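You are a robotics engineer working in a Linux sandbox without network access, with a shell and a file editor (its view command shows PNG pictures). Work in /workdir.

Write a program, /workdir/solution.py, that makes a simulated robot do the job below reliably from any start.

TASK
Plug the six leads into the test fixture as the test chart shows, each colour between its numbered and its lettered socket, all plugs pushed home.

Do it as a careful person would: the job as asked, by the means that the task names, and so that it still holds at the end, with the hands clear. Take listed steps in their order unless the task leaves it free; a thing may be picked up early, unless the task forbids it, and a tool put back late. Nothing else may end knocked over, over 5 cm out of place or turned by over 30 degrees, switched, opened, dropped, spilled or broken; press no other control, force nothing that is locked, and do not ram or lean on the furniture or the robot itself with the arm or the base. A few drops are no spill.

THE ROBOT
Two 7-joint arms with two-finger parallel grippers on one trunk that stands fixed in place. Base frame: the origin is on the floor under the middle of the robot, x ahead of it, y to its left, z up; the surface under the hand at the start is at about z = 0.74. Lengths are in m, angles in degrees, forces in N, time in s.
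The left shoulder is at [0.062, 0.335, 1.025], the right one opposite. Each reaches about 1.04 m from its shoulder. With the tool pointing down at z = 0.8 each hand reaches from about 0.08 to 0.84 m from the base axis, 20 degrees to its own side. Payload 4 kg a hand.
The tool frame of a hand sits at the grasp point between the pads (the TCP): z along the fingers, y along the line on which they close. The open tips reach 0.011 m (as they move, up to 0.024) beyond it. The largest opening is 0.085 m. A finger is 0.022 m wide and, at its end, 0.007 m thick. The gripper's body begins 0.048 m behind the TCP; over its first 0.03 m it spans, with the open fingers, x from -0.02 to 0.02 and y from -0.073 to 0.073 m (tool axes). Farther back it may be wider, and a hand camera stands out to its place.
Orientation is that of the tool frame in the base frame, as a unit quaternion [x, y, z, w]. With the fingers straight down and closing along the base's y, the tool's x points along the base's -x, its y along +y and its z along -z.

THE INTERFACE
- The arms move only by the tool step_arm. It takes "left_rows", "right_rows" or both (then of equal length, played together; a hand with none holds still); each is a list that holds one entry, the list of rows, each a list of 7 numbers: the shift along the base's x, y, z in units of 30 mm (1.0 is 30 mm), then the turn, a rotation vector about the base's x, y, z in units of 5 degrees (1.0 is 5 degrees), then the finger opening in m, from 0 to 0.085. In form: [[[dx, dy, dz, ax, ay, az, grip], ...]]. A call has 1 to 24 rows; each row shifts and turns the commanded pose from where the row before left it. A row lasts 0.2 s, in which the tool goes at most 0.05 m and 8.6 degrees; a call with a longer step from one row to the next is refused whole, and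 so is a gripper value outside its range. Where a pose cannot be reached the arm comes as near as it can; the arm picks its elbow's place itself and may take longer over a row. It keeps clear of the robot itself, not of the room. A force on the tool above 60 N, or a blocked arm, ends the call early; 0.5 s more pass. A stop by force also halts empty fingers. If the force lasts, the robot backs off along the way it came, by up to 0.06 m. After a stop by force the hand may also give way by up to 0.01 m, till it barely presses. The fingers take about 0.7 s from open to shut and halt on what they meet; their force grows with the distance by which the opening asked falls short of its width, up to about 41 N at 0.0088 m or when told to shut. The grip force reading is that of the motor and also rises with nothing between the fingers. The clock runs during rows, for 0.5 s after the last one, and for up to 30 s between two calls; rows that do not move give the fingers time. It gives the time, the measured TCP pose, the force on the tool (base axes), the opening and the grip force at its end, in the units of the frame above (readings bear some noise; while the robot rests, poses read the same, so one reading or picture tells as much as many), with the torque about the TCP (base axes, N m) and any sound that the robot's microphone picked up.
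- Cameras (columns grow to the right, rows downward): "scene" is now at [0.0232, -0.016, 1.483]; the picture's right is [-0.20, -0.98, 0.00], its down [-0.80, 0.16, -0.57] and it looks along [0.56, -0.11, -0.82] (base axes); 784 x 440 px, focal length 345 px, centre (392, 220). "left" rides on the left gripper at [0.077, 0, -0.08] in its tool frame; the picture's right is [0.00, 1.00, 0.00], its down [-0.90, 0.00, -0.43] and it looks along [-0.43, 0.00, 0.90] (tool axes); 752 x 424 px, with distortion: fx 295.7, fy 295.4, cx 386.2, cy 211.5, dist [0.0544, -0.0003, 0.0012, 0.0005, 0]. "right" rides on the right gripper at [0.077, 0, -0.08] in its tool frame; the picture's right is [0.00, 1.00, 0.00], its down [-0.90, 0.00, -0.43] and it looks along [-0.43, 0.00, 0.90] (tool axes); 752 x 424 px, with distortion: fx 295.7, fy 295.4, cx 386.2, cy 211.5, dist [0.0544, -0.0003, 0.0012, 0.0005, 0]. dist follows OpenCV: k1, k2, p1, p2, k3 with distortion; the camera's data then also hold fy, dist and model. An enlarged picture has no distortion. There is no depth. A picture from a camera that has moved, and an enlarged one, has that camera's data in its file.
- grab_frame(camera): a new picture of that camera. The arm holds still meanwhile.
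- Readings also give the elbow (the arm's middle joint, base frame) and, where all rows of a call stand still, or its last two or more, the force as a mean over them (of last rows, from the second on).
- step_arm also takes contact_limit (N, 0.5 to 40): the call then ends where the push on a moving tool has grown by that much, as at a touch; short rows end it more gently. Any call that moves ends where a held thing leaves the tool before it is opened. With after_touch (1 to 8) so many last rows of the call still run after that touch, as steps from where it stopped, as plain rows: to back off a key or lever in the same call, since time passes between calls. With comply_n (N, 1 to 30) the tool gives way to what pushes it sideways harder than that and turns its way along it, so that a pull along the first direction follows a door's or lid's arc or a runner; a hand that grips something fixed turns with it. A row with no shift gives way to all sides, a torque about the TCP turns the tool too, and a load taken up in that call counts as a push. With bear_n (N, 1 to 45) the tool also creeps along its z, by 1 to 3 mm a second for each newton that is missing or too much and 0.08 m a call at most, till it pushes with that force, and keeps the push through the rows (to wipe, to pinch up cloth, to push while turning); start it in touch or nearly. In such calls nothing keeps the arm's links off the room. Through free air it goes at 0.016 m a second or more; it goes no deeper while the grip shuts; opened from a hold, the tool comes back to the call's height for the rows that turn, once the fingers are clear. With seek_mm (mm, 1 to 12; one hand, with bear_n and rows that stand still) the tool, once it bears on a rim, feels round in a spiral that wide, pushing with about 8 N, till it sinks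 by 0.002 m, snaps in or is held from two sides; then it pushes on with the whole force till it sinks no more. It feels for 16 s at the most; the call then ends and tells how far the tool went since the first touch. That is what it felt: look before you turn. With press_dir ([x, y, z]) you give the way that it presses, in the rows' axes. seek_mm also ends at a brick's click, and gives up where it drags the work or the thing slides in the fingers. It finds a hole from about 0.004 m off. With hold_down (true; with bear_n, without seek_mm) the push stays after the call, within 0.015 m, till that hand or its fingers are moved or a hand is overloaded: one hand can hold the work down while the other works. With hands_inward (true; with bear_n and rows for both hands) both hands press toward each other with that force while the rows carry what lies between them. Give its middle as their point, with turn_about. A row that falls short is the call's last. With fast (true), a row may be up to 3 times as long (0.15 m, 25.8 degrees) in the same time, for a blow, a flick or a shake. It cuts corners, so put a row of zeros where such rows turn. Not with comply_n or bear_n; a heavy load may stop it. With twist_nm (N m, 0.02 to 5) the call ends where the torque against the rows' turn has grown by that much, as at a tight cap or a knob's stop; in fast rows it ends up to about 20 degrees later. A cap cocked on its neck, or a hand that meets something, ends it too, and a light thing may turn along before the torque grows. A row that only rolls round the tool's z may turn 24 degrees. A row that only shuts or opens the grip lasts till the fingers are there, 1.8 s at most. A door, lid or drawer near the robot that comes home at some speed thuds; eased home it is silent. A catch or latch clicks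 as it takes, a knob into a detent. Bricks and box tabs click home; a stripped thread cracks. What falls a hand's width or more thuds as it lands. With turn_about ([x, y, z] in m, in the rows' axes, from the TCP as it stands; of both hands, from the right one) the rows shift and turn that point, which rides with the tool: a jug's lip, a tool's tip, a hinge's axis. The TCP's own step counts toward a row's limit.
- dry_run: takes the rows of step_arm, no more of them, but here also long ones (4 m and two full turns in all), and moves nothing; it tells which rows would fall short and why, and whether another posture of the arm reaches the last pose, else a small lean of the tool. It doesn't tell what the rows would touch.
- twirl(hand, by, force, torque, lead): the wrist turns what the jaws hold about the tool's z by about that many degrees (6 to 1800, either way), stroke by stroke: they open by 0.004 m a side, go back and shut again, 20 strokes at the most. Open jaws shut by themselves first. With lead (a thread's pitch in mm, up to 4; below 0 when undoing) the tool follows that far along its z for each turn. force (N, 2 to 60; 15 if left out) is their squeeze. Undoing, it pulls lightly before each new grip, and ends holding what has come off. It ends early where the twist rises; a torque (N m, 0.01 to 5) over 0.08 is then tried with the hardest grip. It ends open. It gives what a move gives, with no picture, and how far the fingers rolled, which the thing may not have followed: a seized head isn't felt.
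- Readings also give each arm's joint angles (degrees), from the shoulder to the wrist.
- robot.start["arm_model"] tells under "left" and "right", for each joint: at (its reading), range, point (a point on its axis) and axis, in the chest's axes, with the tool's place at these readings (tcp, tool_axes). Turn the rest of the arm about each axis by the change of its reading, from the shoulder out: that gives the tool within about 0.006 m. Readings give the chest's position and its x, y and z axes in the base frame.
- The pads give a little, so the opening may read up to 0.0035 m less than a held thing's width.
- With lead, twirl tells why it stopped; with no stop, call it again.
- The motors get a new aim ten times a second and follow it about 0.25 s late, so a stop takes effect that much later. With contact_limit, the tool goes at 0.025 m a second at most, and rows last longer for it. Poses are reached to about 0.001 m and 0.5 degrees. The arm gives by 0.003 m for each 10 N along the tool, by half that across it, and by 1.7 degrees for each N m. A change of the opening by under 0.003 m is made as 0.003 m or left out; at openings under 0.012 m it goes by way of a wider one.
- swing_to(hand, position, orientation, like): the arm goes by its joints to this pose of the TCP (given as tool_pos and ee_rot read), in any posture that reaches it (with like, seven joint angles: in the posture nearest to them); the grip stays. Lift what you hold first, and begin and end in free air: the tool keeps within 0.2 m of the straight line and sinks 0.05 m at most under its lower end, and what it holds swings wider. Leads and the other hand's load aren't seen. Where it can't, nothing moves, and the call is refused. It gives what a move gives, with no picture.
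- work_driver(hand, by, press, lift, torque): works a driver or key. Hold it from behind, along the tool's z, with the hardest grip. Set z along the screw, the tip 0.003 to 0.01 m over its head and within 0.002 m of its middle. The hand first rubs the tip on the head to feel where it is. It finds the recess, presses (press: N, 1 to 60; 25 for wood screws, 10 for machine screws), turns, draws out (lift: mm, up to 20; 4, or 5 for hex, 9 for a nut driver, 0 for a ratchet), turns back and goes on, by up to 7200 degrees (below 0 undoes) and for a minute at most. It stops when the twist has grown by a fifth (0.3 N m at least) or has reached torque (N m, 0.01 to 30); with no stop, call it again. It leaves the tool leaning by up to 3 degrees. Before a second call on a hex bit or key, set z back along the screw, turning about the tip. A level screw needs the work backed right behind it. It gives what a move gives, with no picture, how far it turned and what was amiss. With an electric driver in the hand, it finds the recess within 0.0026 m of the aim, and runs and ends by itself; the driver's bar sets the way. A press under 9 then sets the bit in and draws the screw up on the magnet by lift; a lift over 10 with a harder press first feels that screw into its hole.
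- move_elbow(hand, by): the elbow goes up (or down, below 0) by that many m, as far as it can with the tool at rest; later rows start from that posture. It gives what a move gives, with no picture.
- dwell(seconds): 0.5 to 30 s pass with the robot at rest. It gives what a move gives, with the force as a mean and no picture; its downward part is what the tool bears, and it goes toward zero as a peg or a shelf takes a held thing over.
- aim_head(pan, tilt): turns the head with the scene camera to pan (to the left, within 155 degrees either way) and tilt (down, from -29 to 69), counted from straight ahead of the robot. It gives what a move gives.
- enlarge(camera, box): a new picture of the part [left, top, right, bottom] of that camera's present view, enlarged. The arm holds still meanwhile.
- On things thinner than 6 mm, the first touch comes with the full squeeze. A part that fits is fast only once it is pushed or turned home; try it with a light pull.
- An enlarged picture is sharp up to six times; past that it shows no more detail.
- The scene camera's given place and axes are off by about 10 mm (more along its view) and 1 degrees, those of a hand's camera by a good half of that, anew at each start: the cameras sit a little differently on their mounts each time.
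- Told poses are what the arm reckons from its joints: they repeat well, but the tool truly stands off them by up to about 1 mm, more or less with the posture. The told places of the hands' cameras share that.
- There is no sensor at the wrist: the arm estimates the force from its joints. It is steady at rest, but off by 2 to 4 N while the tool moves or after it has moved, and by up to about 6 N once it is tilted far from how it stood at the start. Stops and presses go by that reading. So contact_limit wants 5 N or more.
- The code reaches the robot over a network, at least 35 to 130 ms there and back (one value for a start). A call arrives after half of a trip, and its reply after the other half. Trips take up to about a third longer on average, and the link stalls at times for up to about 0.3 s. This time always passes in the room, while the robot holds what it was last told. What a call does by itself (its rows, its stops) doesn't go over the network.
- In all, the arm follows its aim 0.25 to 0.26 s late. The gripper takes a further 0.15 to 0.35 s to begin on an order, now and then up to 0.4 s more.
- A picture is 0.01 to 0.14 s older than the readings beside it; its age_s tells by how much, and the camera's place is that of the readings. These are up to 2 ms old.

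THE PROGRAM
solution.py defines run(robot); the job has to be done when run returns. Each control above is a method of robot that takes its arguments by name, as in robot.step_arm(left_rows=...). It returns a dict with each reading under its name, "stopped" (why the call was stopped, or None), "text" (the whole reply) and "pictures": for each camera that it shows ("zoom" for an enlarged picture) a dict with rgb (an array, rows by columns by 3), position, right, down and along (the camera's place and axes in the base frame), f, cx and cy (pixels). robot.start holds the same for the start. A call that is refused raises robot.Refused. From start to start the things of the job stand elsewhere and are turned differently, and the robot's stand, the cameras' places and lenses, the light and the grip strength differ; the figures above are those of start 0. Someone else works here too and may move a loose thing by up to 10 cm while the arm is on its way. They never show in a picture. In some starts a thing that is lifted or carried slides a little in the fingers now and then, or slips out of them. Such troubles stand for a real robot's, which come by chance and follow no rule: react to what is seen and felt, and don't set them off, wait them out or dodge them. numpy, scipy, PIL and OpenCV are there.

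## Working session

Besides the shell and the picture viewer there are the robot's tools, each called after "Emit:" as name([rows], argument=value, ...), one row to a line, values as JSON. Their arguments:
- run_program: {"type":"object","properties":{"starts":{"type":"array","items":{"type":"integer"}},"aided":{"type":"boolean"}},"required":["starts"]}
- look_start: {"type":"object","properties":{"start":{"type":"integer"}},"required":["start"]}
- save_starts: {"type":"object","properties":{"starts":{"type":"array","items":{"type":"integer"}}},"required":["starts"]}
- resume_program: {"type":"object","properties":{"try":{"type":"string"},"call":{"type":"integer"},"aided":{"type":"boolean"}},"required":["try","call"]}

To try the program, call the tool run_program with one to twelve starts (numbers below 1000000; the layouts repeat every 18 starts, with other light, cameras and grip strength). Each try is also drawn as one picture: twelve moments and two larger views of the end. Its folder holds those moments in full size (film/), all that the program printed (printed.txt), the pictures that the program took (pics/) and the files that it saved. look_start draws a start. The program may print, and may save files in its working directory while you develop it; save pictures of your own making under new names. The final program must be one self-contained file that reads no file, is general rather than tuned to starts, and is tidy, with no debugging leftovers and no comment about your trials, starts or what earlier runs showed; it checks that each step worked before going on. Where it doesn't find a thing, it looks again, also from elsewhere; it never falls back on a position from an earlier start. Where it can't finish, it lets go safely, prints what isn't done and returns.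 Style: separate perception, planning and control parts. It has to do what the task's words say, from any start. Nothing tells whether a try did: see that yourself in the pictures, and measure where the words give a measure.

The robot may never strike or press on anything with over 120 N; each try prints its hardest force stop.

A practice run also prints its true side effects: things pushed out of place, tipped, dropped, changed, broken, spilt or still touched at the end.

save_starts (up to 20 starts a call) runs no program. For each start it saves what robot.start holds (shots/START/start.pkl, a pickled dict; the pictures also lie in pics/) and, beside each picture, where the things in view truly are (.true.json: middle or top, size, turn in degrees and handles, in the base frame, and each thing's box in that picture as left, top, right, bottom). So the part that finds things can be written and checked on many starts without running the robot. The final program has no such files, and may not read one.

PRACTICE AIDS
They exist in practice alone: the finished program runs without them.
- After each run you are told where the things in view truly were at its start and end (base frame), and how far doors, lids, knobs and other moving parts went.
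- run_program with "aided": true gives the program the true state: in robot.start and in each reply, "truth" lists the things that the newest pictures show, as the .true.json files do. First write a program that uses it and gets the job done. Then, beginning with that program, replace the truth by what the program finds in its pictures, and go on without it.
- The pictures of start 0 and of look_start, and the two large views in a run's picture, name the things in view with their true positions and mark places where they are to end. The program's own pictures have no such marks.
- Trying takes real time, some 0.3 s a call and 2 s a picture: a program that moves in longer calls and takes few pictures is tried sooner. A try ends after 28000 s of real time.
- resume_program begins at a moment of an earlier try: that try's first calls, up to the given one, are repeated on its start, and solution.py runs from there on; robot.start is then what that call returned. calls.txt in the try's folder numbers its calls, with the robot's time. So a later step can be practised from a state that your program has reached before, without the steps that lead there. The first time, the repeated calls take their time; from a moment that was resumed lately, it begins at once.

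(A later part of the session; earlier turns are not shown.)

Emit:
run_program(starts=[42,47,50,51,52,53,55,57,59,61,63,66], aided=false)

```text
start 42: the program ran to its end; ended at 1060 s after 577 calls; force stops 0; side effects: none; picture: runs/021_start42/film.png
truly, at the start (base frame, m): red test lead middle [0.398, 0.253, 0.743]; red two-pin plug middle [0.553, 0.267, 0.746], turned -96.0 degrees; red barrel plug middle [0.546, 0.208, 0.746], turned -96.0 degrees; white test lead middle [0.406, 0.081, 0.743]; white two-pin plug middle [0.554, 0.129, 0.746], turned -83.0 degrees; white barrel plug middle [0.56, 0.069, 0.746], turned -83.0 degrees; orange test lead middle [0.361, -0.01, 0.743]; orange two-pin plug middle [0.513, 0.025, 0.746], turned -88.0 degrees; orange barrel plug middle [0.514, -0.035, 0.746], turned -88.0 degrees; yellow test lead middle [0.422, -0.122, 0.743]; yellow two-pin plug middle [0.572, -0.082, 0.746], turned -86.0 degrees; yellow barrel plug middle [0.575, -0.142, 0.746], turned -86.0 degrees; black test lead middle [0.353, -0.268, 0.745]; black two-pin plug middle [0.507, -0.209, 0.746], turned -73.0 degrees; black barrel plug middle [0.495, -0.261, 0.747], turned -72.0 degrees; blue test lead middle [0.364, -0.293, 0.743]
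truly, at the end (base frame, m): red test lead middle [0.493, -0.104, 0.766]; red two-pin plug middle [0.614, 0.07, 0.79], turned -90.0 degrees; red barrel plug middle [0.613, -0.28, 0.79], turned -91.0 degrees; white test lead middle [0.48, 0.0, 0.759]; white two-pin plug middle [0.614, 0.115, 0.79], turned -90.0 degrees; white barrel plug middle [0.613, -0.145, 0.79], turned -90.0 degrees; orange test lead middle [0.474, -0.115, 0.758]; orange two-pin plug middle [0.614, -0.02, 0.79], turned -90.0 degrees; orange barrel plug middle [0.613, -0.235, 0.79], turned -91.0 degrees; yellow test lead middle [0.488, 0.034, 0.761]; yellow two-pin plug middle [0.613, 0.205, 0.79], turned -89.0 degrees; yellow barrel plug middle [0.613, -0.1, 0.79], turned -90.0 degrees; black test lead middle [0.492, -0.151, 0.765]; black two-pin plug middle [0.614, 0.025, 0.79], turned -90.0 degrees; black barrel plug middle [0.612, -0.325, 0.79], turned -91.0 degrees; blue test lead middle [0.493, -0.017, 0.767]
All twelve plugs are home.

start 47: the program ran to its end; ended at 1220 s after 660 calls; force stops 0; side effects: none; picture: runs/021_start47/film.png
truly, at the start (base frame, m): red test lead middle [0.463, 0.215, 0.743]; red two-pin plug middle [0.615, 0.246, 0.746], turned -90.0 degrees; red barrel plug middle [0.615, 0.186, 0.746], turned -90.0 degrees; white test lead middle [0.417, 0.035, 0.743]; white two-pin plug middle [0.564, 0.086, 0.746], turned -82.0 degrees; white barrel plug middle [0.571, 0.026, 0.746], turned -82.0 degrees; orange test lead middle [0.441, -0.055, 0.743]; orange two-pin plug middle [0.596, -0.041, 0.746], turned -96.0 degrees; orange barrel plug middle [0.589, -0.101, 0.746], turned -96.0 degrees; yellow test lead middle [0.459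, -0.184, 0.743]; yellow two-pin plug middle [0.612, -0.158, 0.746], turned -92.0 degrees; yellow barrel plug middle [0.61, -0.218, 0.746], turned -92.0 degrees; black test lead middle [0.377, -0.137, 0.743]; black two-pin plug middle [0.528, -0.175, 0.747], turned -116.0 degrees; black barrel plug middle [0.502, -0.229, 0.747], turned -116.0 degrees; blue test lead middle [0.439, -0.366, 0.743]
truly, at the end (base frame, m): red test lead middle [0.542, -0.154, 0.766]; red two-pin plug middle [0.664, 0.02, 0.79], turned -90.0 degrees; red barrel plug middle [0.662, -0.33, 0.789], turned -90.0 degrees; white test lead middle [0.53, -0.056, 0.76]; white two-pin plug middle [0.664, 0.065, 0.79], turned -90.0 degrees; white barrel plug middle [0.663, -0.195, 0.79], turned -91.0 degrees; orange test lead middle [0.523, -0.176, 0.759]; orange two-pin plug middle [0.664, -0.07, 0.79], turned -90.0 degrees; orange barrel plug middle [0.663, -0.285, 0.79], turned -91.0 degrees; yellow test lead middle [0.537, -0.014, 0.76]; yellow two-pin plug middle [0.663, 0.155, 0.79], turned -90.0 degrees; yellow barrel plug middle [0.663, -0.15, 0.79], turned -90.0 degrees; black test lead middle [0.543, -0.2, 0.763]; black two-pin plug middle [0.664, -0.025, 0.79], turned -90.0 degrees; black barrel plug middle [0.663, -0.375, 0.79], turned -91.0 degrees; blue test lead middle [0.543, -0.067, 0.767]
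All twelve plugs are home.

start 50: the program ran to its end; ended at 1205 s after 716 calls; force stops 0; side effects: none; picture: runs/021_start50/film.png
truly, at the start (base frame, m): red test lead middle [0.363, 0.294, 0.742]; red two-pin plug middle [0.517, 0.317, 0.746], turned -93.0 degrees; red barrel plug middle [0.513, 0.257, 0.746], turned -93.0 degrees; white test lead middle [0.474, 0.207, 0.743]; white two-pin plug middle [0.629, 0.211, 0.746], turned -100.0 degrees; white barrel plug middle [0.618, 0.152, 0.746], turned -100.0 degrees; orange test lead middle [0.476, 0.068, 0.743]; orange two-pin plug middle [0.631, 0.06, 0.746], turned -104.0 degrees; orange barrel plug middle [0.616, 0.002, 0.746], turned -104.0 degrees; yellow test lead middle [0.441, -0.132, 0.743]; yellow two-pin plug middle [0.581, -0.064, 0.746], turned -76.0 degrees; yellow barrel plug middle [0.596, -0.123, 0.746], turned -76.0 degrees; black test lead middle [0.429, -0.236, 0.743]; black two-pin plug middle [0.569, -0.17, 0.746], turned -73.0 degrees; black barrel plug middle [0.582, -0.226, 0.746], turned -84.0 degrees; blue test lead middle [0.457, -0.293, 0.743]
truly, at the end (base frame, m): red test lead middle [0.543, -0.054, 0.767]; red two-pin plug middle [0.664, 0.12, 0.79], turned -90.0 degrees; red barrel plug middle [0.663, -0.23, 0.79], turned -90.0 degrees; white test lead middle [0.529, 0.048, 0.76]; white two-pin plug middle [0.664, 0.165, 0.79], turned -90.0 degrees; white barrel plug middle [0.663, -0.095, 0.789], turned -91.0 degrees; orange test lead middle [0.538, -0.041, 0.759]; orange two-pin plug middle [0.664, 0.03, 0.79], turned -90.0 degrees; orange barrel plug middle [0.663, -0.185, 0.79], turned -91.0 degrees; yellow test lead middle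 [0.548, 0.066, 0.765]; yellow two-pin plug middle [0.664, 0.255, 0.79], turned -90.0 degrees; yellow barrel plug middle [0.663, -0.051, 0.789], turned -88.0 degrees; black test lead middle [0.544, -0.099, 0.763]; black two-pin plug middle [0.664, 0.075, 0.79], turned -89.0 degrees; black barrel plug middle [0.663, -0.275, 0.79], turned -91.0 degrees; blue test lead middle [0.451, -0.147, 0.753]
blue two-pin plug: something holds the right hand back
Not plugged in: blue two-pin

start 51: the program ran to its end; ended at 2909 s after 1582 calls; force stops 0; side effects: none; picture: runs/021_start51/film.png
truly, at the start (base frame, m): red test lead middle [0.395, 0.33, 0.743]; red two-pin plug middle [0.54, 0.273, 0.746], turned -122.0 degrees; red barrel plug middle [0.507, 0.223, 0.746], turned -122.0 degrees; white test lead middle [0.424, 0.153, 0.743]; white two-pin plug middle [0.58, 0.157, 0.746], turned -100.0 degrees; white barrel plug middle [0.569, 0.098, 0.746], turned -100.0 degrees; orange test lead middle [0.419, 0.028, 0.743]; orange two-pin plug middle [0.571, 0.056, 0.746], turned -91.0 degrees; orange barrel plug middle [0.57, -0.004, 0.746], turned -91.0 degrees; yellow test lead middle [0.424, -0.156, 0.744]; yellow two-pin plug middle [0.566, -0.092, 0.746], turned -75.0 degrees; yellow barrel plug middle [0.578, -0.149, 0.746], turned -76.0 degrees; black test lead middle [0.386, -0.181, 0.744]; black two-pin plug middle [0.545, -0.209, 0.747], turned -107.0 degrees; black barrel plug middle [0.512, -0.26, 0.746], turned -106.0 degrees; blue test lead middle [0.427, -0.304, 0.743]
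truly, at the end (base frame, m): red test lead middle [0.492, -0.104, 0.769]; red two-pin plug middle [0.614, 0.07, 0.79], turned -90.0 degrees; red barrel plug middle [0.613, -0.28, 0.79], turned -90.0 degrees; white test lead middle [0.483, 0.006, 0.758]; white two-pin plug middle [0.614, 0.115, 0.79], turned -90.0 degrees; white barrel plug middle [0.613, -0.145, 0.79], turned -90.0 degrees; orange test lead middle [0.509, -0.141, 0.765]; orange two-pin plug middle [0.614, -0.02, 0.79], turned -90.0 degrees; orange barrel plug middle [0.613, -0.235, 0.79], turned -91.0 degrees; yellow test lead middle [0.488, 0.038, 0.758]; yellow two-pin plug middle [0.613, 0.205, 0.79], turned -89.0 degrees; yellow barrel plug middle [0.612, -0.1, 0.79], turned -91.0 degrees; black test lead middle [0.495, -0.154, 0.759]; black two-pin plug middle [0.614, 0.025, 0.79], turned -90.0 degrees; black barrel plug middle [0.613, -0.325, 0.789], turned -90.0 degrees; blue test lead middle [0.494, -0.015, 0.764]
black two-pin plug: the fingers came down on something
black barrel plug: the fingers came down on something
black barrel plug: the fingers shut to 3.1 mm
black barrel plug: it was not seen from close by
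black barrel plug: it was not seen from close by
black barrel plug: it was not seen from close by
black barrel plug: it was not seen from close by
black barrel plug: it was not seen from close by
black barrel plug: it was not seen from close by
black barrel plug: it was not seen from close by
black barrel plug: it was not seen from close by
black barrel plug: it was not seen from close by
black barrel plug: it was not seen from close by
black barrel plug: it was not seen from close by
black barrel plug: it was not seen from close by
black barrel plug: it was not seen from close by
black barrel plug: it was not seen from close by
black barrel plug: it was not seen from close by
black barrel plug: it was not seen from close by
black barrel plug: it was not seen from close by
black barrel plug: it was not seen from close by
Not plugged in: black barrel

start 52: the program ran to its end; ended at 1122 s after 594 calls; force stops 0; side effects: none; picture: runs/021_start52/film.png
truly, at the start (base frame, m): red test lead middle [0.415, 0.403, 0.743]; red two-pin plug middle [0.543, 0.46, 0.746], turned -88.0 degrees; red barrel plug middle [0.578, 0.416, 0.746], turned -80.0 degrees; white test lead middle [0.416, 0.34, 0.743]; white two-pin plug middle [0.569, 0.341, 0.746], turned -99.0 degrees; white barrel plug middle [0.564, 0.29, 0.746], turned -99.0 degrees; orange test lead middle [0.395, 0.193, 0.743]; orange two-pin plug middle [0.549, 0.21, 0.746], turned -95.0 degrees; orange barrel plug middle [0.543, 0.15, 0.746], turned -95.0 degrees; yellow test lead middle [0.402, 0.015, 0.743]; yellow two-pin plug middle [0.539, 0.057, 0.746], turned -67.0 degrees; yellow barrel plug middle [0.562, 0.001, 0.746], turned -67.0 degrees; black test lead middle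 [0.305, 0.009, 0.742]; black two-pin plug middle [0.458, 0.033, 0.746], turned -92.0 degrees; black barrel plug middle [0.455, -0.027, 0.746], turned -92.0 degrees; blue test lead middle [0.362, -0.219, 0.743]
truly, at the end (base frame, m): red test lead middle [0.512, 0.051, 0.772]; red two-pin plug middle [0.613, 0.22, 0.79], turned -90.0 degrees; red barrel plug middle [0.613, -0.13, 0.79], turned -91.0 degrees; white test lead middle [0.525, 0.12, 0.77]; white two-pin plug middle [0.614, 0.265, 0.79], turned -89.0 degrees; white barrel plug middle [0.613, 0.005, 0.79], turned -90.0 degrees; orange test lead middle [0.475, 0.019, 0.756]; orange two-pin plug middle [0.614, 0.13, 0.79], turned -90.0 degrees; orange barrel plug middle [0.613, -0.085, 0.79], turned -90.0 degrees; yellow test lead middle [0.511, 0.158, 0.762]; yellow two-pin plug middle [0.613, 0.355, 0.79], turned -89.0 degrees; yellow barrel plug middle [0.612, 0.05, 0.789], turned -90.0 degrees; black test lead middle [0.5, -0.011, 0.763]; black two-pin plug middle [0.614, 0.175, 0.79], turned -90.0 degrees; black barrel plug middle [0.613, -0.175, 0.79], turned -91.0 degrees; blue test lead middle [0.493, 0.131, 0.764]
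All twelve plugs are home.

start 53: the program ran to its end; ended at 1146 s after 589 calls; force stops 0; side effects: none; picture: runs/021_start53/film.png
truly, at the start (base frame, m): red test lead middle [0.312, 0.258, 0.742]; red two-pin plug middle [0.465, 0.287, 0.746], turned -91.0 degrees; red barrel plug middle [0.464, 0.227, 0.746], turned -91.0 degrees; white test lead middle [0.397, 0.145, 0.744]; white two-pin plug middle [0.524, 0.221, 0.746], turned -77.0 degrees; white barrel plug middle [0.555, 0.168, 0.746], turned -78.0 degrees; orange test lead middle [0.403, 0.094, 0.743]; orange two-pin plug middle [0.569, 0.103, 0.746], turned -94.0 degrees; orange barrel plug middle [0.538, 0.056, 0.746], turned -93.0 degrees; yellow test lead middle [0.4, -0.024, 0.743]; yellow two-pin plug middle [0.555, -0.012, 0.746], turned -97.0 degrees; yellow barrel plug middle [0.547, -0.072, 0.746], turned -97.0 degrees; black test lead middle [0.398, -0.19, 0.743]; black two-pin plug middle [0.534, -0.115, 0.746], turned -72.0 degrees; black barrel plug middle [0.552, -0.173, 0.746], turned -72.0 degrees; blue test lead middle [0.45, -0.344, 0.743]
truly, at the end (base frame, m): red test lead middle [0.493, -0.004, 0.765]; red two-pin plug middle [0.613, 0.17, 0.79], turned -90.0 degrees; red barrel plug middle [0.613, -0.18, 0.79], turned -90.0 degrees; white test lead middle [0.486, 0.094, 0.759]; white two-pin plug middle [0.614, 0.215, 0.79], turned -90.0 degrees; white barrel plug middle [0.613, -0.045, 0.79], turned -90.0 degrees; orange test lead middle [0.475, -0.014, 0.758]; orange two-pin plug middle [0.614, 0.08, 0.79], turned -91.0 degrees; orange barrel plug middle [0.613, -0.135, 0.79], turned -90.0 degrees; yellow test lead middle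 [0.487, 0.142, 0.759]; yellow two-pin plug middle [0.614, 0.305, 0.79], turned -90.0 degrees; yellow barrel plug middle [0.612, 0.0, 0.79], turned -90.0 degrees; black test lead middle [0.498, -0.059, 0.76]; black two-pin plug middle [0.614, 0.125, 0.79], turned -90.0 degrees; black barrel plug middle [0.612, -0.225, 0.79], turned -91.0 degrees; blue test lead middle [0.493, 0.083, 0.767]
All twelve plugs are home.

start 55: the program ran to its end; ended at 1522 s after 824 calls; force stops 0; side effects: none; picture: runs/021_start55/film.png
truly, at the start (base frame, m): red test lead middle [0.412, 0.348, 0.743]; red two-pin plug middle [0.565, 0.318, 0.746], turned -112.0 degrees; red barrel plug middle [0.541, 0.263, 0.746], turned -112.0 degrees; white test lead middle [0.396, 0.157, 0.743]; white two-pin plug middle [0.547, 0.196, 0.746], turned -86.0 degrees; white barrel plug middle [0.549, 0.136, 0.746], turned -86.0 degrees; orange test lead middle [0.426, 0.012, 0.743]; orange two-pin plug middle [0.576, 0.053, 0.746], turned -86.0 degrees; orange barrel plug middle [0.58, -0.007, 0.746], turned -86.0 degrees; yellow test lead middle [0.432, -0.102, 0.743]; yellow two-pin plug middle [0.576, -0.046, 0.746], turned -80.0 degrees; yellow barrel plug middle [0.587, -0.105, 0.746], turned -82.0 degrees; black test lead middle [0.417, -0.164, 0.743]; black two-pin plug middle [0.571, -0.174, 0.746], turned -100.0 degrees; black barrel plug middle [0.557, -0.233, 0.746], turned -109.0 degrees; blue test lead middle [0.454, -0.249, 0.744]
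truly, at the end (base frame, m): red test lead middle [0.543, -0.053, 0.767]; red two-pin plug middle [0.663, 0.12, 0.79], turned -90.0 degrees; red barrel plug middle [0.663, -0.23, 0.79], turned -91.0 degrees; white test lead middle [0.531, 0.056, 0.763]; white two-pin plug middle [0.664, 0.165, 0.79], turned -90.0 degrees; white barrel plug middle [0.663, -0.095, 0.79], turned -90.0 degrees; orange test lead middle [0.575, -0.062, 0.769]; orange two-pin plug middle [0.664, 0.03, 0.79], turned -90.0 degrees; orange barrel plug middle [0.662, -0.185, 0.789], turned -90.0 degrees; yellow test lead middle [0.536, 0.091, 0.763]; yellow two-pin plug middle [0.664, 0.255, 0.79], turned -90.0 degrees; yellow barrel plug middle [0.663, -0.05, 0.79], turned -90.0 degrees; black test lead middle [0.55, -0.108, 0.762]; black two-pin plug middle [0.664, 0.075, 0.79], turned -89.0 degrees; black barrel plug middle [0.662, -0.275, 0.789], turned -91.0 degrees; blue test lead middle [0.542, 0.033, 0.767]
yellow barrel plug: it has moved
yellow barrel plug: it has moved
All twelve plugs are home.

start 57: the program ran to its end; ended at 1401 s after 712 calls; force stops 0; side effects: none; picture: runs/021_start57/film.png
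truly, at the start (base frame, m): red test lead middle [0.274, 0.308, 0.744]; red two-pin plug middle [0.407, 0.403, 0.746], turned -63.0 degrees; red barrel plug middle [0.412, 0.347, 0.746], turned -59.0 degrees; white test lead middle [0.341, 0.263, 0.743]; white two-pin plug middle [0.49, 0.301, 0.746], turned -87.0 degrees; white barrel plug middle [0.496, 0.241, 0.746], turned -91.0 degrees; orange test lead middle [0.317, 0.215, 0.744]; orange two-pin plug middle [0.466, 0.176, 0.746], turned -113.0 degrees; orange barrel plug middle [0.445, 0.126, 0.746], turned -119.0 degrees; yellow test lead middle [0.344, 0.009, 0.743]; yellow two-pin plug middle [0.486, 0.073, 0.746], turned -77.0 degrees; yellow barrel plug middle [0.499, 0.014, 0.746], turned -77.0 degrees; black test lead middle [0.328, -0.134, 0.744]; black two-pin plug middle [0.47, -0.073, 0.746], turned -82.0 degrees; black barrel plug middle [0.484, -0.131, 0.746], turned -82.0 degrees; blue test lead middle [0.331, -0.186, 0.744]
truly, at the end (base frame, m): red test lead middle [0.46, 0.06, 0.789]; red two-pin plug middle [0.564, 0.22, 0.79], turned -90.0 degrees; red barrel plug middle [0.562, -0.13, 0.791], turned -94.0 degrees; white test lead middle [0.461, 0.101, 0.773]; white two-pin plug middle [0.564, 0.265, 0.79], turned -90.0 degrees; white barrel plug middle [0.563, 0.005, 0.79], turned -90.0 degrees; orange test lead middle [0.429, 0.05, 0.766]; orange two-pin plug middle [0.564, 0.13, 0.79], turned -90.0 degrees; orange barrel plug middle [0.562, -0.085, 0.789], turned -91.0 degrees; yellow test lead middle [0.46, 0.172, 0.769]; yellow two-pin plug middle [0.564, 0.355, 0.79], turned -90.0 degrees; yellow barrel plug middle [0.563, 0.05, 0.79], turned -89.0 degrees; black test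 lead middle [0.454, 0.029, 0.764]; black two-pin plug middle [0.564, 0.175, 0.79], turned -90.0 degrees; black barrel plug middle [0.563, -0.174, 0.79], turned -92.0 degrees; blue test lead middle [0.444, 0.122, 0.771]
orange barrel plug: it has moved
blue two-pin plug: it has moved
All twelve plugs are home.

start 59: the program ran to its end; ended at 1137 s after 613 calls; force stops 0; side effects: none; picture: runs/021_start59/film.png
truly, at the start (base frame, m): red test lead middle [0.475, 0.394, 0.743]; red two-pin plug middle [0.626, 0.36, 0.746], turned -114.0 degrees; red barrel plug middle [0.601, 0.305, 0.746], turned -114.0 degrees; white test lead middle [0.476, 0.205, 0.743]; white two-pin plug middle [0.63, 0.18, 0.746], turned -111.0 degrees; white barrel plug middle [0.608, 0.124, 0.746], turned -111.0 degrees; orange test lead middle [0.455, 0.048, 0.743]; orange two-pin plug middle [0.609, 0.067, 0.746], turned -94.0 degrees; orange barrel plug middle [0.604, 0.007, 0.746], turned -94.0 degrees; yellow test lead middle [0.427, -0.038, 0.743]; yellow two-pin plug middle [0.582, -0.045, 0.746], turned -104.0 degrees; yellow barrel plug middle [0.567, -0.103, 0.746], turned -104.0 degrees; black test lead middle [0.326, -0.088, 0.739]; black two-pin plug middle [0.491, -0.064, 0.747], turned -85.0 degrees; black barrel plug middle [0.458, -0.089, 0.746], turned -72.0 degrees; blue test lead middle [0.466, -0.201, 0.743]
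truly, at the end (base frame, m): red test lead middle [0.543, -0.053, 0.766]; red two-pin plug middle [0.664, 0.12, 0.79], turned -90.0 degrees; red barrel plug middle [0.663, -0.23, 0.79], turned -90.0 degrees; white test lead middle [0.531, 0.044, 0.758]; white two-pin plug middle [0.664, 0.165, 0.79], turned -90.0 degrees; white barrel plug middle [0.662, -0.095, 0.79], turned -90.0 degrees; orange test lead middle [0.541, -0.05, 0.758]; orange two-pin plug middle [0.664, 0.03, 0.79], turned -90.0 degrees; orange barrel plug middle [0.663, -0.185, 0.79], turned -90.0 degrees; yellow test lead middle [0.551, 0.062, 0.764]; yellow two-pin plug middle [0.664, 0.255, 0.79], turned -89.0 degrees; yellow barrel plug middle [0.662, -0.051, 0.79], turned -88.0 degrees; black test lead middle [0.555, -0.088, 0.769]; black two-pin plug middle [0.664, 0.075, 0.79], turned -90.0 degrees; black barrel plug middle [0.663, -0.274, 0.79], turned -92.0 degrees; blue test lead middle [0.56, 0.012, 0.768]
All twelve plugs are home.

start 61: the program ran to its end; ended at 1051 s after 582 calls; force stops 0; side effects: none; picture: runs/021_start61/film.png
truly, at the start (base frame, m): red test lead middle [0.456, 0.296, 0.743]; red two-pin plug middle [0.611, 0.29, 0.746], turned -104.0 degrees; red barrel plug middle [0.596, 0.231, 0.746], turned -104.0 degrees; white test lead middle [0.493, 0.118, 0.743]; white two-pin plug middle [0.633, 0.188, 0.746], turned -76.0 degrees; white barrel plug middle [0.647, 0.131, 0.746], turned -76.0 degrees; orange test lead middle [0.519, 0.093, 0.745]; orange two-pin plug middle [0.684, 0.075, 0.746], turned -103.0 degrees; orange barrel plug middle [0.643, 0.023, 0.746], turned -100.0 degrees; yellow test lead middle [0.525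, -0.092, 0.743]; yellow two-pin plug middle [0.667, -0.046, 0.746], turned -74.0 degrees; yellow barrel plug middle [0.683, -0.103, 0.746], turned -74.0 degrees; black test lead middle [0.427, -0.102, 0.742]; black two-pin plug middle [0.58, -0.073, 0.746], turned -90.0 degrees; black barrel plug middle [0.579, -0.133, 0.746], turned -90.0 degrees; blue test lead middle [0.528, -0.246, 0.743]
truly, at the end (base frame, m): red test lead middle [0.592, -0.053, 0.768]; red two-pin plug middle [0.714, 0.12, 0.79], turned -90.0 degrees; red barrel plug middle [0.713, -0.23, 0.79], turned -90.0 degrees; white test lead middle [0.581, 0.049, 0.759]; white two-pin plug middle [0.714, 0.165, 0.79], turned -90.0 degrees; white barrel plug middle [0.713, -0.095, 0.789], turned -91.0 degrees; orange test lead middle [0.576, -0.057, 0.757]; orange two-pin plug middle [0.714, 0.03, 0.79], turned -90.0 degrees; orange barrel plug middle [0.712, -0.185, 0.789], turned -91.0 degrees; yellow test lead middle [0.591, 0.081, 0.76]; yellow two-pin plug middle [0.714, 0.255, 0.79], turned -90.0 degrees; yellow barrel plug middle [0.713, -0.05, 0.79], turned -91.0 degrees; black test lead middle [0.603, -0.088, 0.764]; black two-pin plug middle [0.714, 0.075, 0.79], turned -90.0 degrees; black barrel plug middle [0.713, -0.275, 0.79], turned -91.0 degrees; blue test lead middle [0.605, 0.007, 0.767]
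All twelve plugs are home.

start 63: the program ran to its end; ended at 2054 s after 999 calls; force stops 0; side effects: none; picture: runs/021_start63/film.png
truly, at the start (base frame, m): red test lead middle [0.424, 0.472, 0.743]; red two-pin plug middle [0.576, 0.439, 0.746], turned -113.0 degrees; red barrel plug middle [0.551, 0.384, 0.746], turned -113.0 degrees; white test lead middle [0.418, 0.209, 0.743]; white two-pin plug middle [0.551, 0.289, 0.746], turned -70.0 degrees; white barrel plug middle [0.571, 0.233, 0.746], turned -70.0 degrees; orange test lead middle [0.4, 0.101, 0.743]; orange two-pin plug middle [0.532, 0.183, 0.746], turned -69.0 degrees; orange barrel plug middle [0.552, 0.126, 0.746], turned -69.0 degrees; yellow test lead middle [0.412, -0.05, 0.744]; yellow two-pin plug middle [0.53, 0.046, 0.746], turned -68.0 degrees; yellow barrel plug middle [0.564, -0.004, 0.746], turned -61.0 degrees; black test lead middle [0.368, -0.034, 0.745]; black two-pin plug middle [0.522, -0.081, 0.747], turned -109.0 degrees; black barrel plug middle [0.485, -0.124, 0.747], turned -124.0 degrees; blue test lead middle [0.393, -0.171, 0.743]
truly, at the end (base frame, m): red test lead middle [0.492, 0.047, 0.77]; red two-pin plug middle [0.614, 0.22, 0.79], turned -90.0 degrees; red barrel plug middle [0.613, -0.13, 0.79], turned -90.0 degrees; white test lead middle [0.482, 0.141, 0.758]; white two-pin plug middle [0.613, 0.265, 0.79], turned -90.0 degrees; white barrel plug middle [0.613, 0.005, 0.79], turned -90.0 degrees; orange test lead middle [0.503, 0.049, 0.757]; orange two-pin plug middle [0.614, 0.13, 0.79], turned -90.0 degrees; orange barrel plug middle [0.613, -0.085, 0.79], turned -92.0 degrees; yellow test lead middle [0.505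, 0.165, 0.761]; yellow two-pin plug middle [0.614, 0.355, 0.79], turned -89.0 degrees; yellow barrel plug middle [0.613, 0.05, 0.79], turned -88.0 degrees; black test lead middle [0.532, 0.003, 0.769]; black two-pin plug middle [0.614, 0.175, 0.79], turned 90.0 degrees; black barrel plug middle [0.613, -0.175, 0.79], turned -91.0 degrees; blue test lead middle [0.491, 0.018, 0.751]
black two-pin plug: it has moved
black two-pin plug: it has moved
black two-pin plug: the fingers shut to 0.0 mm
blue two-pin plug: the fingers shut to 0.0 mm
blue two-pin plug: there is no way to take it
blue two-pin plug: there is no way to take it
black two-pin plug: the fingers shut to 22.8 mm
blue two-pin plug: there is no way to take it
blue two-pin plug: there is no way to take it
blue two-pin plug: there is no way to take it
blue two-pin plug: there is no way to take it
blue two-pin plug: there is no way to take it
blue two-pin plug: there is no way to take it
blue two-pin plug: there is no way to take it
blue two-pin plug: there is no way to take it
blue two-pin plug: there is no way to take it
blue two-pin plug: there is no way to take it
blue two-pin plug: there is no way to take it
blue two-pin plug: there is no way to take it
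blue two-pin plug: there is no way to take it
blue two-pin plug: there is no way to take it
blue two-pin plug: there is no way to take it
blue two-pin plug: there is no way to take it
blue two-pin plug: there is no way to take it
Not plugged in: blue two-pin

start 66: the program ran to its end; ended at 1321 s after 706 calls; force stops 0; side effects: none; picture: runs/021_start66/film.png
truly, at the start (base frame, m): red test lead middle [0.479, 0.257, 0.744]; red two-pin plug middle [0.594, 0.363, 0.746], turned -61.0 degrees; red barrel plug middle [0.622, 0.312, 0.746], turned -61.0 degrees; white test lead middle [0.459, 0.238, 0.744]; white two-pin plug middle [0.611, 0.234, 0.747], turned -107.0 degrees; white barrel plug middle [0.604, 0.176, 0.746], turned -103.0 degrees; orange test lead middle [0.442, -0.017, 0.743]; orange two-pin plug middle [0.578, 0.058, 0.746], turned -72.0 degrees; orange barrel plug middle [0.596, 0.001, 0.746], turned -72.0 degrees; yellow test lead middle [0.454, -0.116, 0.743]; yellow two-pin plug middle [0.594, -0.05, 0.746], turned -74.0 degrees; yellow barrel plug middle [0.608, -0.108, 0.746], turned -77.0 degrees; black test lead middle [0.42, -0.162, 0.744]; black two-pin plug middle [0.576, -0.148, 0.747], turned -92.0 degrees; black barrel plug middle [0.567, -0.203, 0.746], turned -100.0 degrees; blue test lead middle [0.409, -0.241, 0.743]
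truly, at the end (base frame, m): red test lead middle [0.543, -0.053, 0.764]; red two-pin plug middle [0.664, 0.12, 0.79], turned -90.0 degrees; red barrel plug middle [0.662, -0.23, 0.79], turned -91.0 degrees; white test lead middle [0.53, 0.048, 0.759]; white two-pin plug middle [0.664, 0.165, 0.79], turned -90.0 degrees; white barrel plug middle [0.663, -0.095, 0.79], turned -91.0 degrees; orange test lead middle [0.524, -0.07, 0.757]; orange two-pin plug middle [0.664, 0.03, 0.79], turned -90.0 degrees; orange barrel plug middle [0.663, -0.185, 0.789], turned -91.0 degrees; yellow test lead middle [0.538, 0.101, 0.76]; yellow two-pin plug middle [0.664, 0.255, 0.79], turned -90.0 degrees; yellow barrel plug middle [0.662, -0.05, 0.789], turned -91.0 degrees; black test lead middle [0.557, -0.095, 0.766]; black two-pin plug middle [0.664, 0.075, 0.79], turned -90.0 degrees; black barrel plug middle [0.663, -0.274, 0.79], turned -93.0 degrees; blue test lead middle [0.557, 0.007, 0.767]
black two-pin plug: it has moved
black two-pin plug: it has moved
black two-pin plug: something holds the right hand back
All twelve plugs are home.
```

```bash
cd /workdir && ls src dev runs | head -150 && wc -l src/*
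```

```text
dev:
a.png
b.png
base.py
build.sh
cal0.py
cal1.py
collect.py
ed.py
ends.py
ent.py
faces.pkl
gv.py
held.py
hook.py
hook2.py
init.pkl
init.py
init_m.py
initp.pkl
ins.py
ins2.py
load.py
look.py
m1.png
m2.png
m3.png
mont.py
old.py
r8.pkl
s10.png
s11.png
s5.png
s7.png
src_v1
src_v2
src_v3
src_v4
src_v5
src_v6
surv.py
surv0.py
survm.py
t_chart.py
t_cl2.py
t_clut.py
t_conf.py
t_cov.py
t_face.py
t_fit.py
t_fix.py
t_free.py
t_gb.py
t_hang.py
t_hue.py
t_meas.py
t_order.py
t_plan.py
t_re.py
t_roll.py
t_search.py
t_sh.py
t_spot.py
t_stage.py
t_surv.py
t_wedge.py
trap.py
turns.py
unseen.pkl
unseen.py
unseen_v.py
v1.py
v2.py
v3.py
v4.py
v5.py
v6.py
v7.py
x0.npy
x_extra.py
x_hook.py
x_push.py
x_reach.py
x_resume.py

runs:
002_start0
003_start0
004_start0
005_start0
007_start11
007_start13
007_start14
007_start16
007_start3
007_start4
008_start0
008_start13
008_start3
008_start4
009_start1
009_start10
009_start11
009_start12
009_start14
009_start15
009_start2
009_start5
009_start6
009_start7
009_start8
009_start9
010_start15
011_start15
012_start15
013_start15
014_start0
014_start1
014_start10
014_start12
014_start13
014_start2
014_start3
014_start4
014_start5
014_start7
014_start8
014_start9
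015_start0
016_start1
016_start11
016_start14
016_start15
016_start16
016_start17
016_start3
016_start4
016_start5
016_start6
016_start7
016_start9
017_start5
018_start7
019_start7
020_start36
020_start37
020_start38
020_start39
020_start40
020_start41
   165 src/10_model.py
   202 src/20_camera.py
   106 src/30_chart.py
   292 src/40_leads.py
   146 src/45_bench.py
    89 src/50_plan.py
   330 src/55_grasp.py
    83 src/57_order.py
   163 src/60_control.py
   451 src/70_job.py
  2027 total
```

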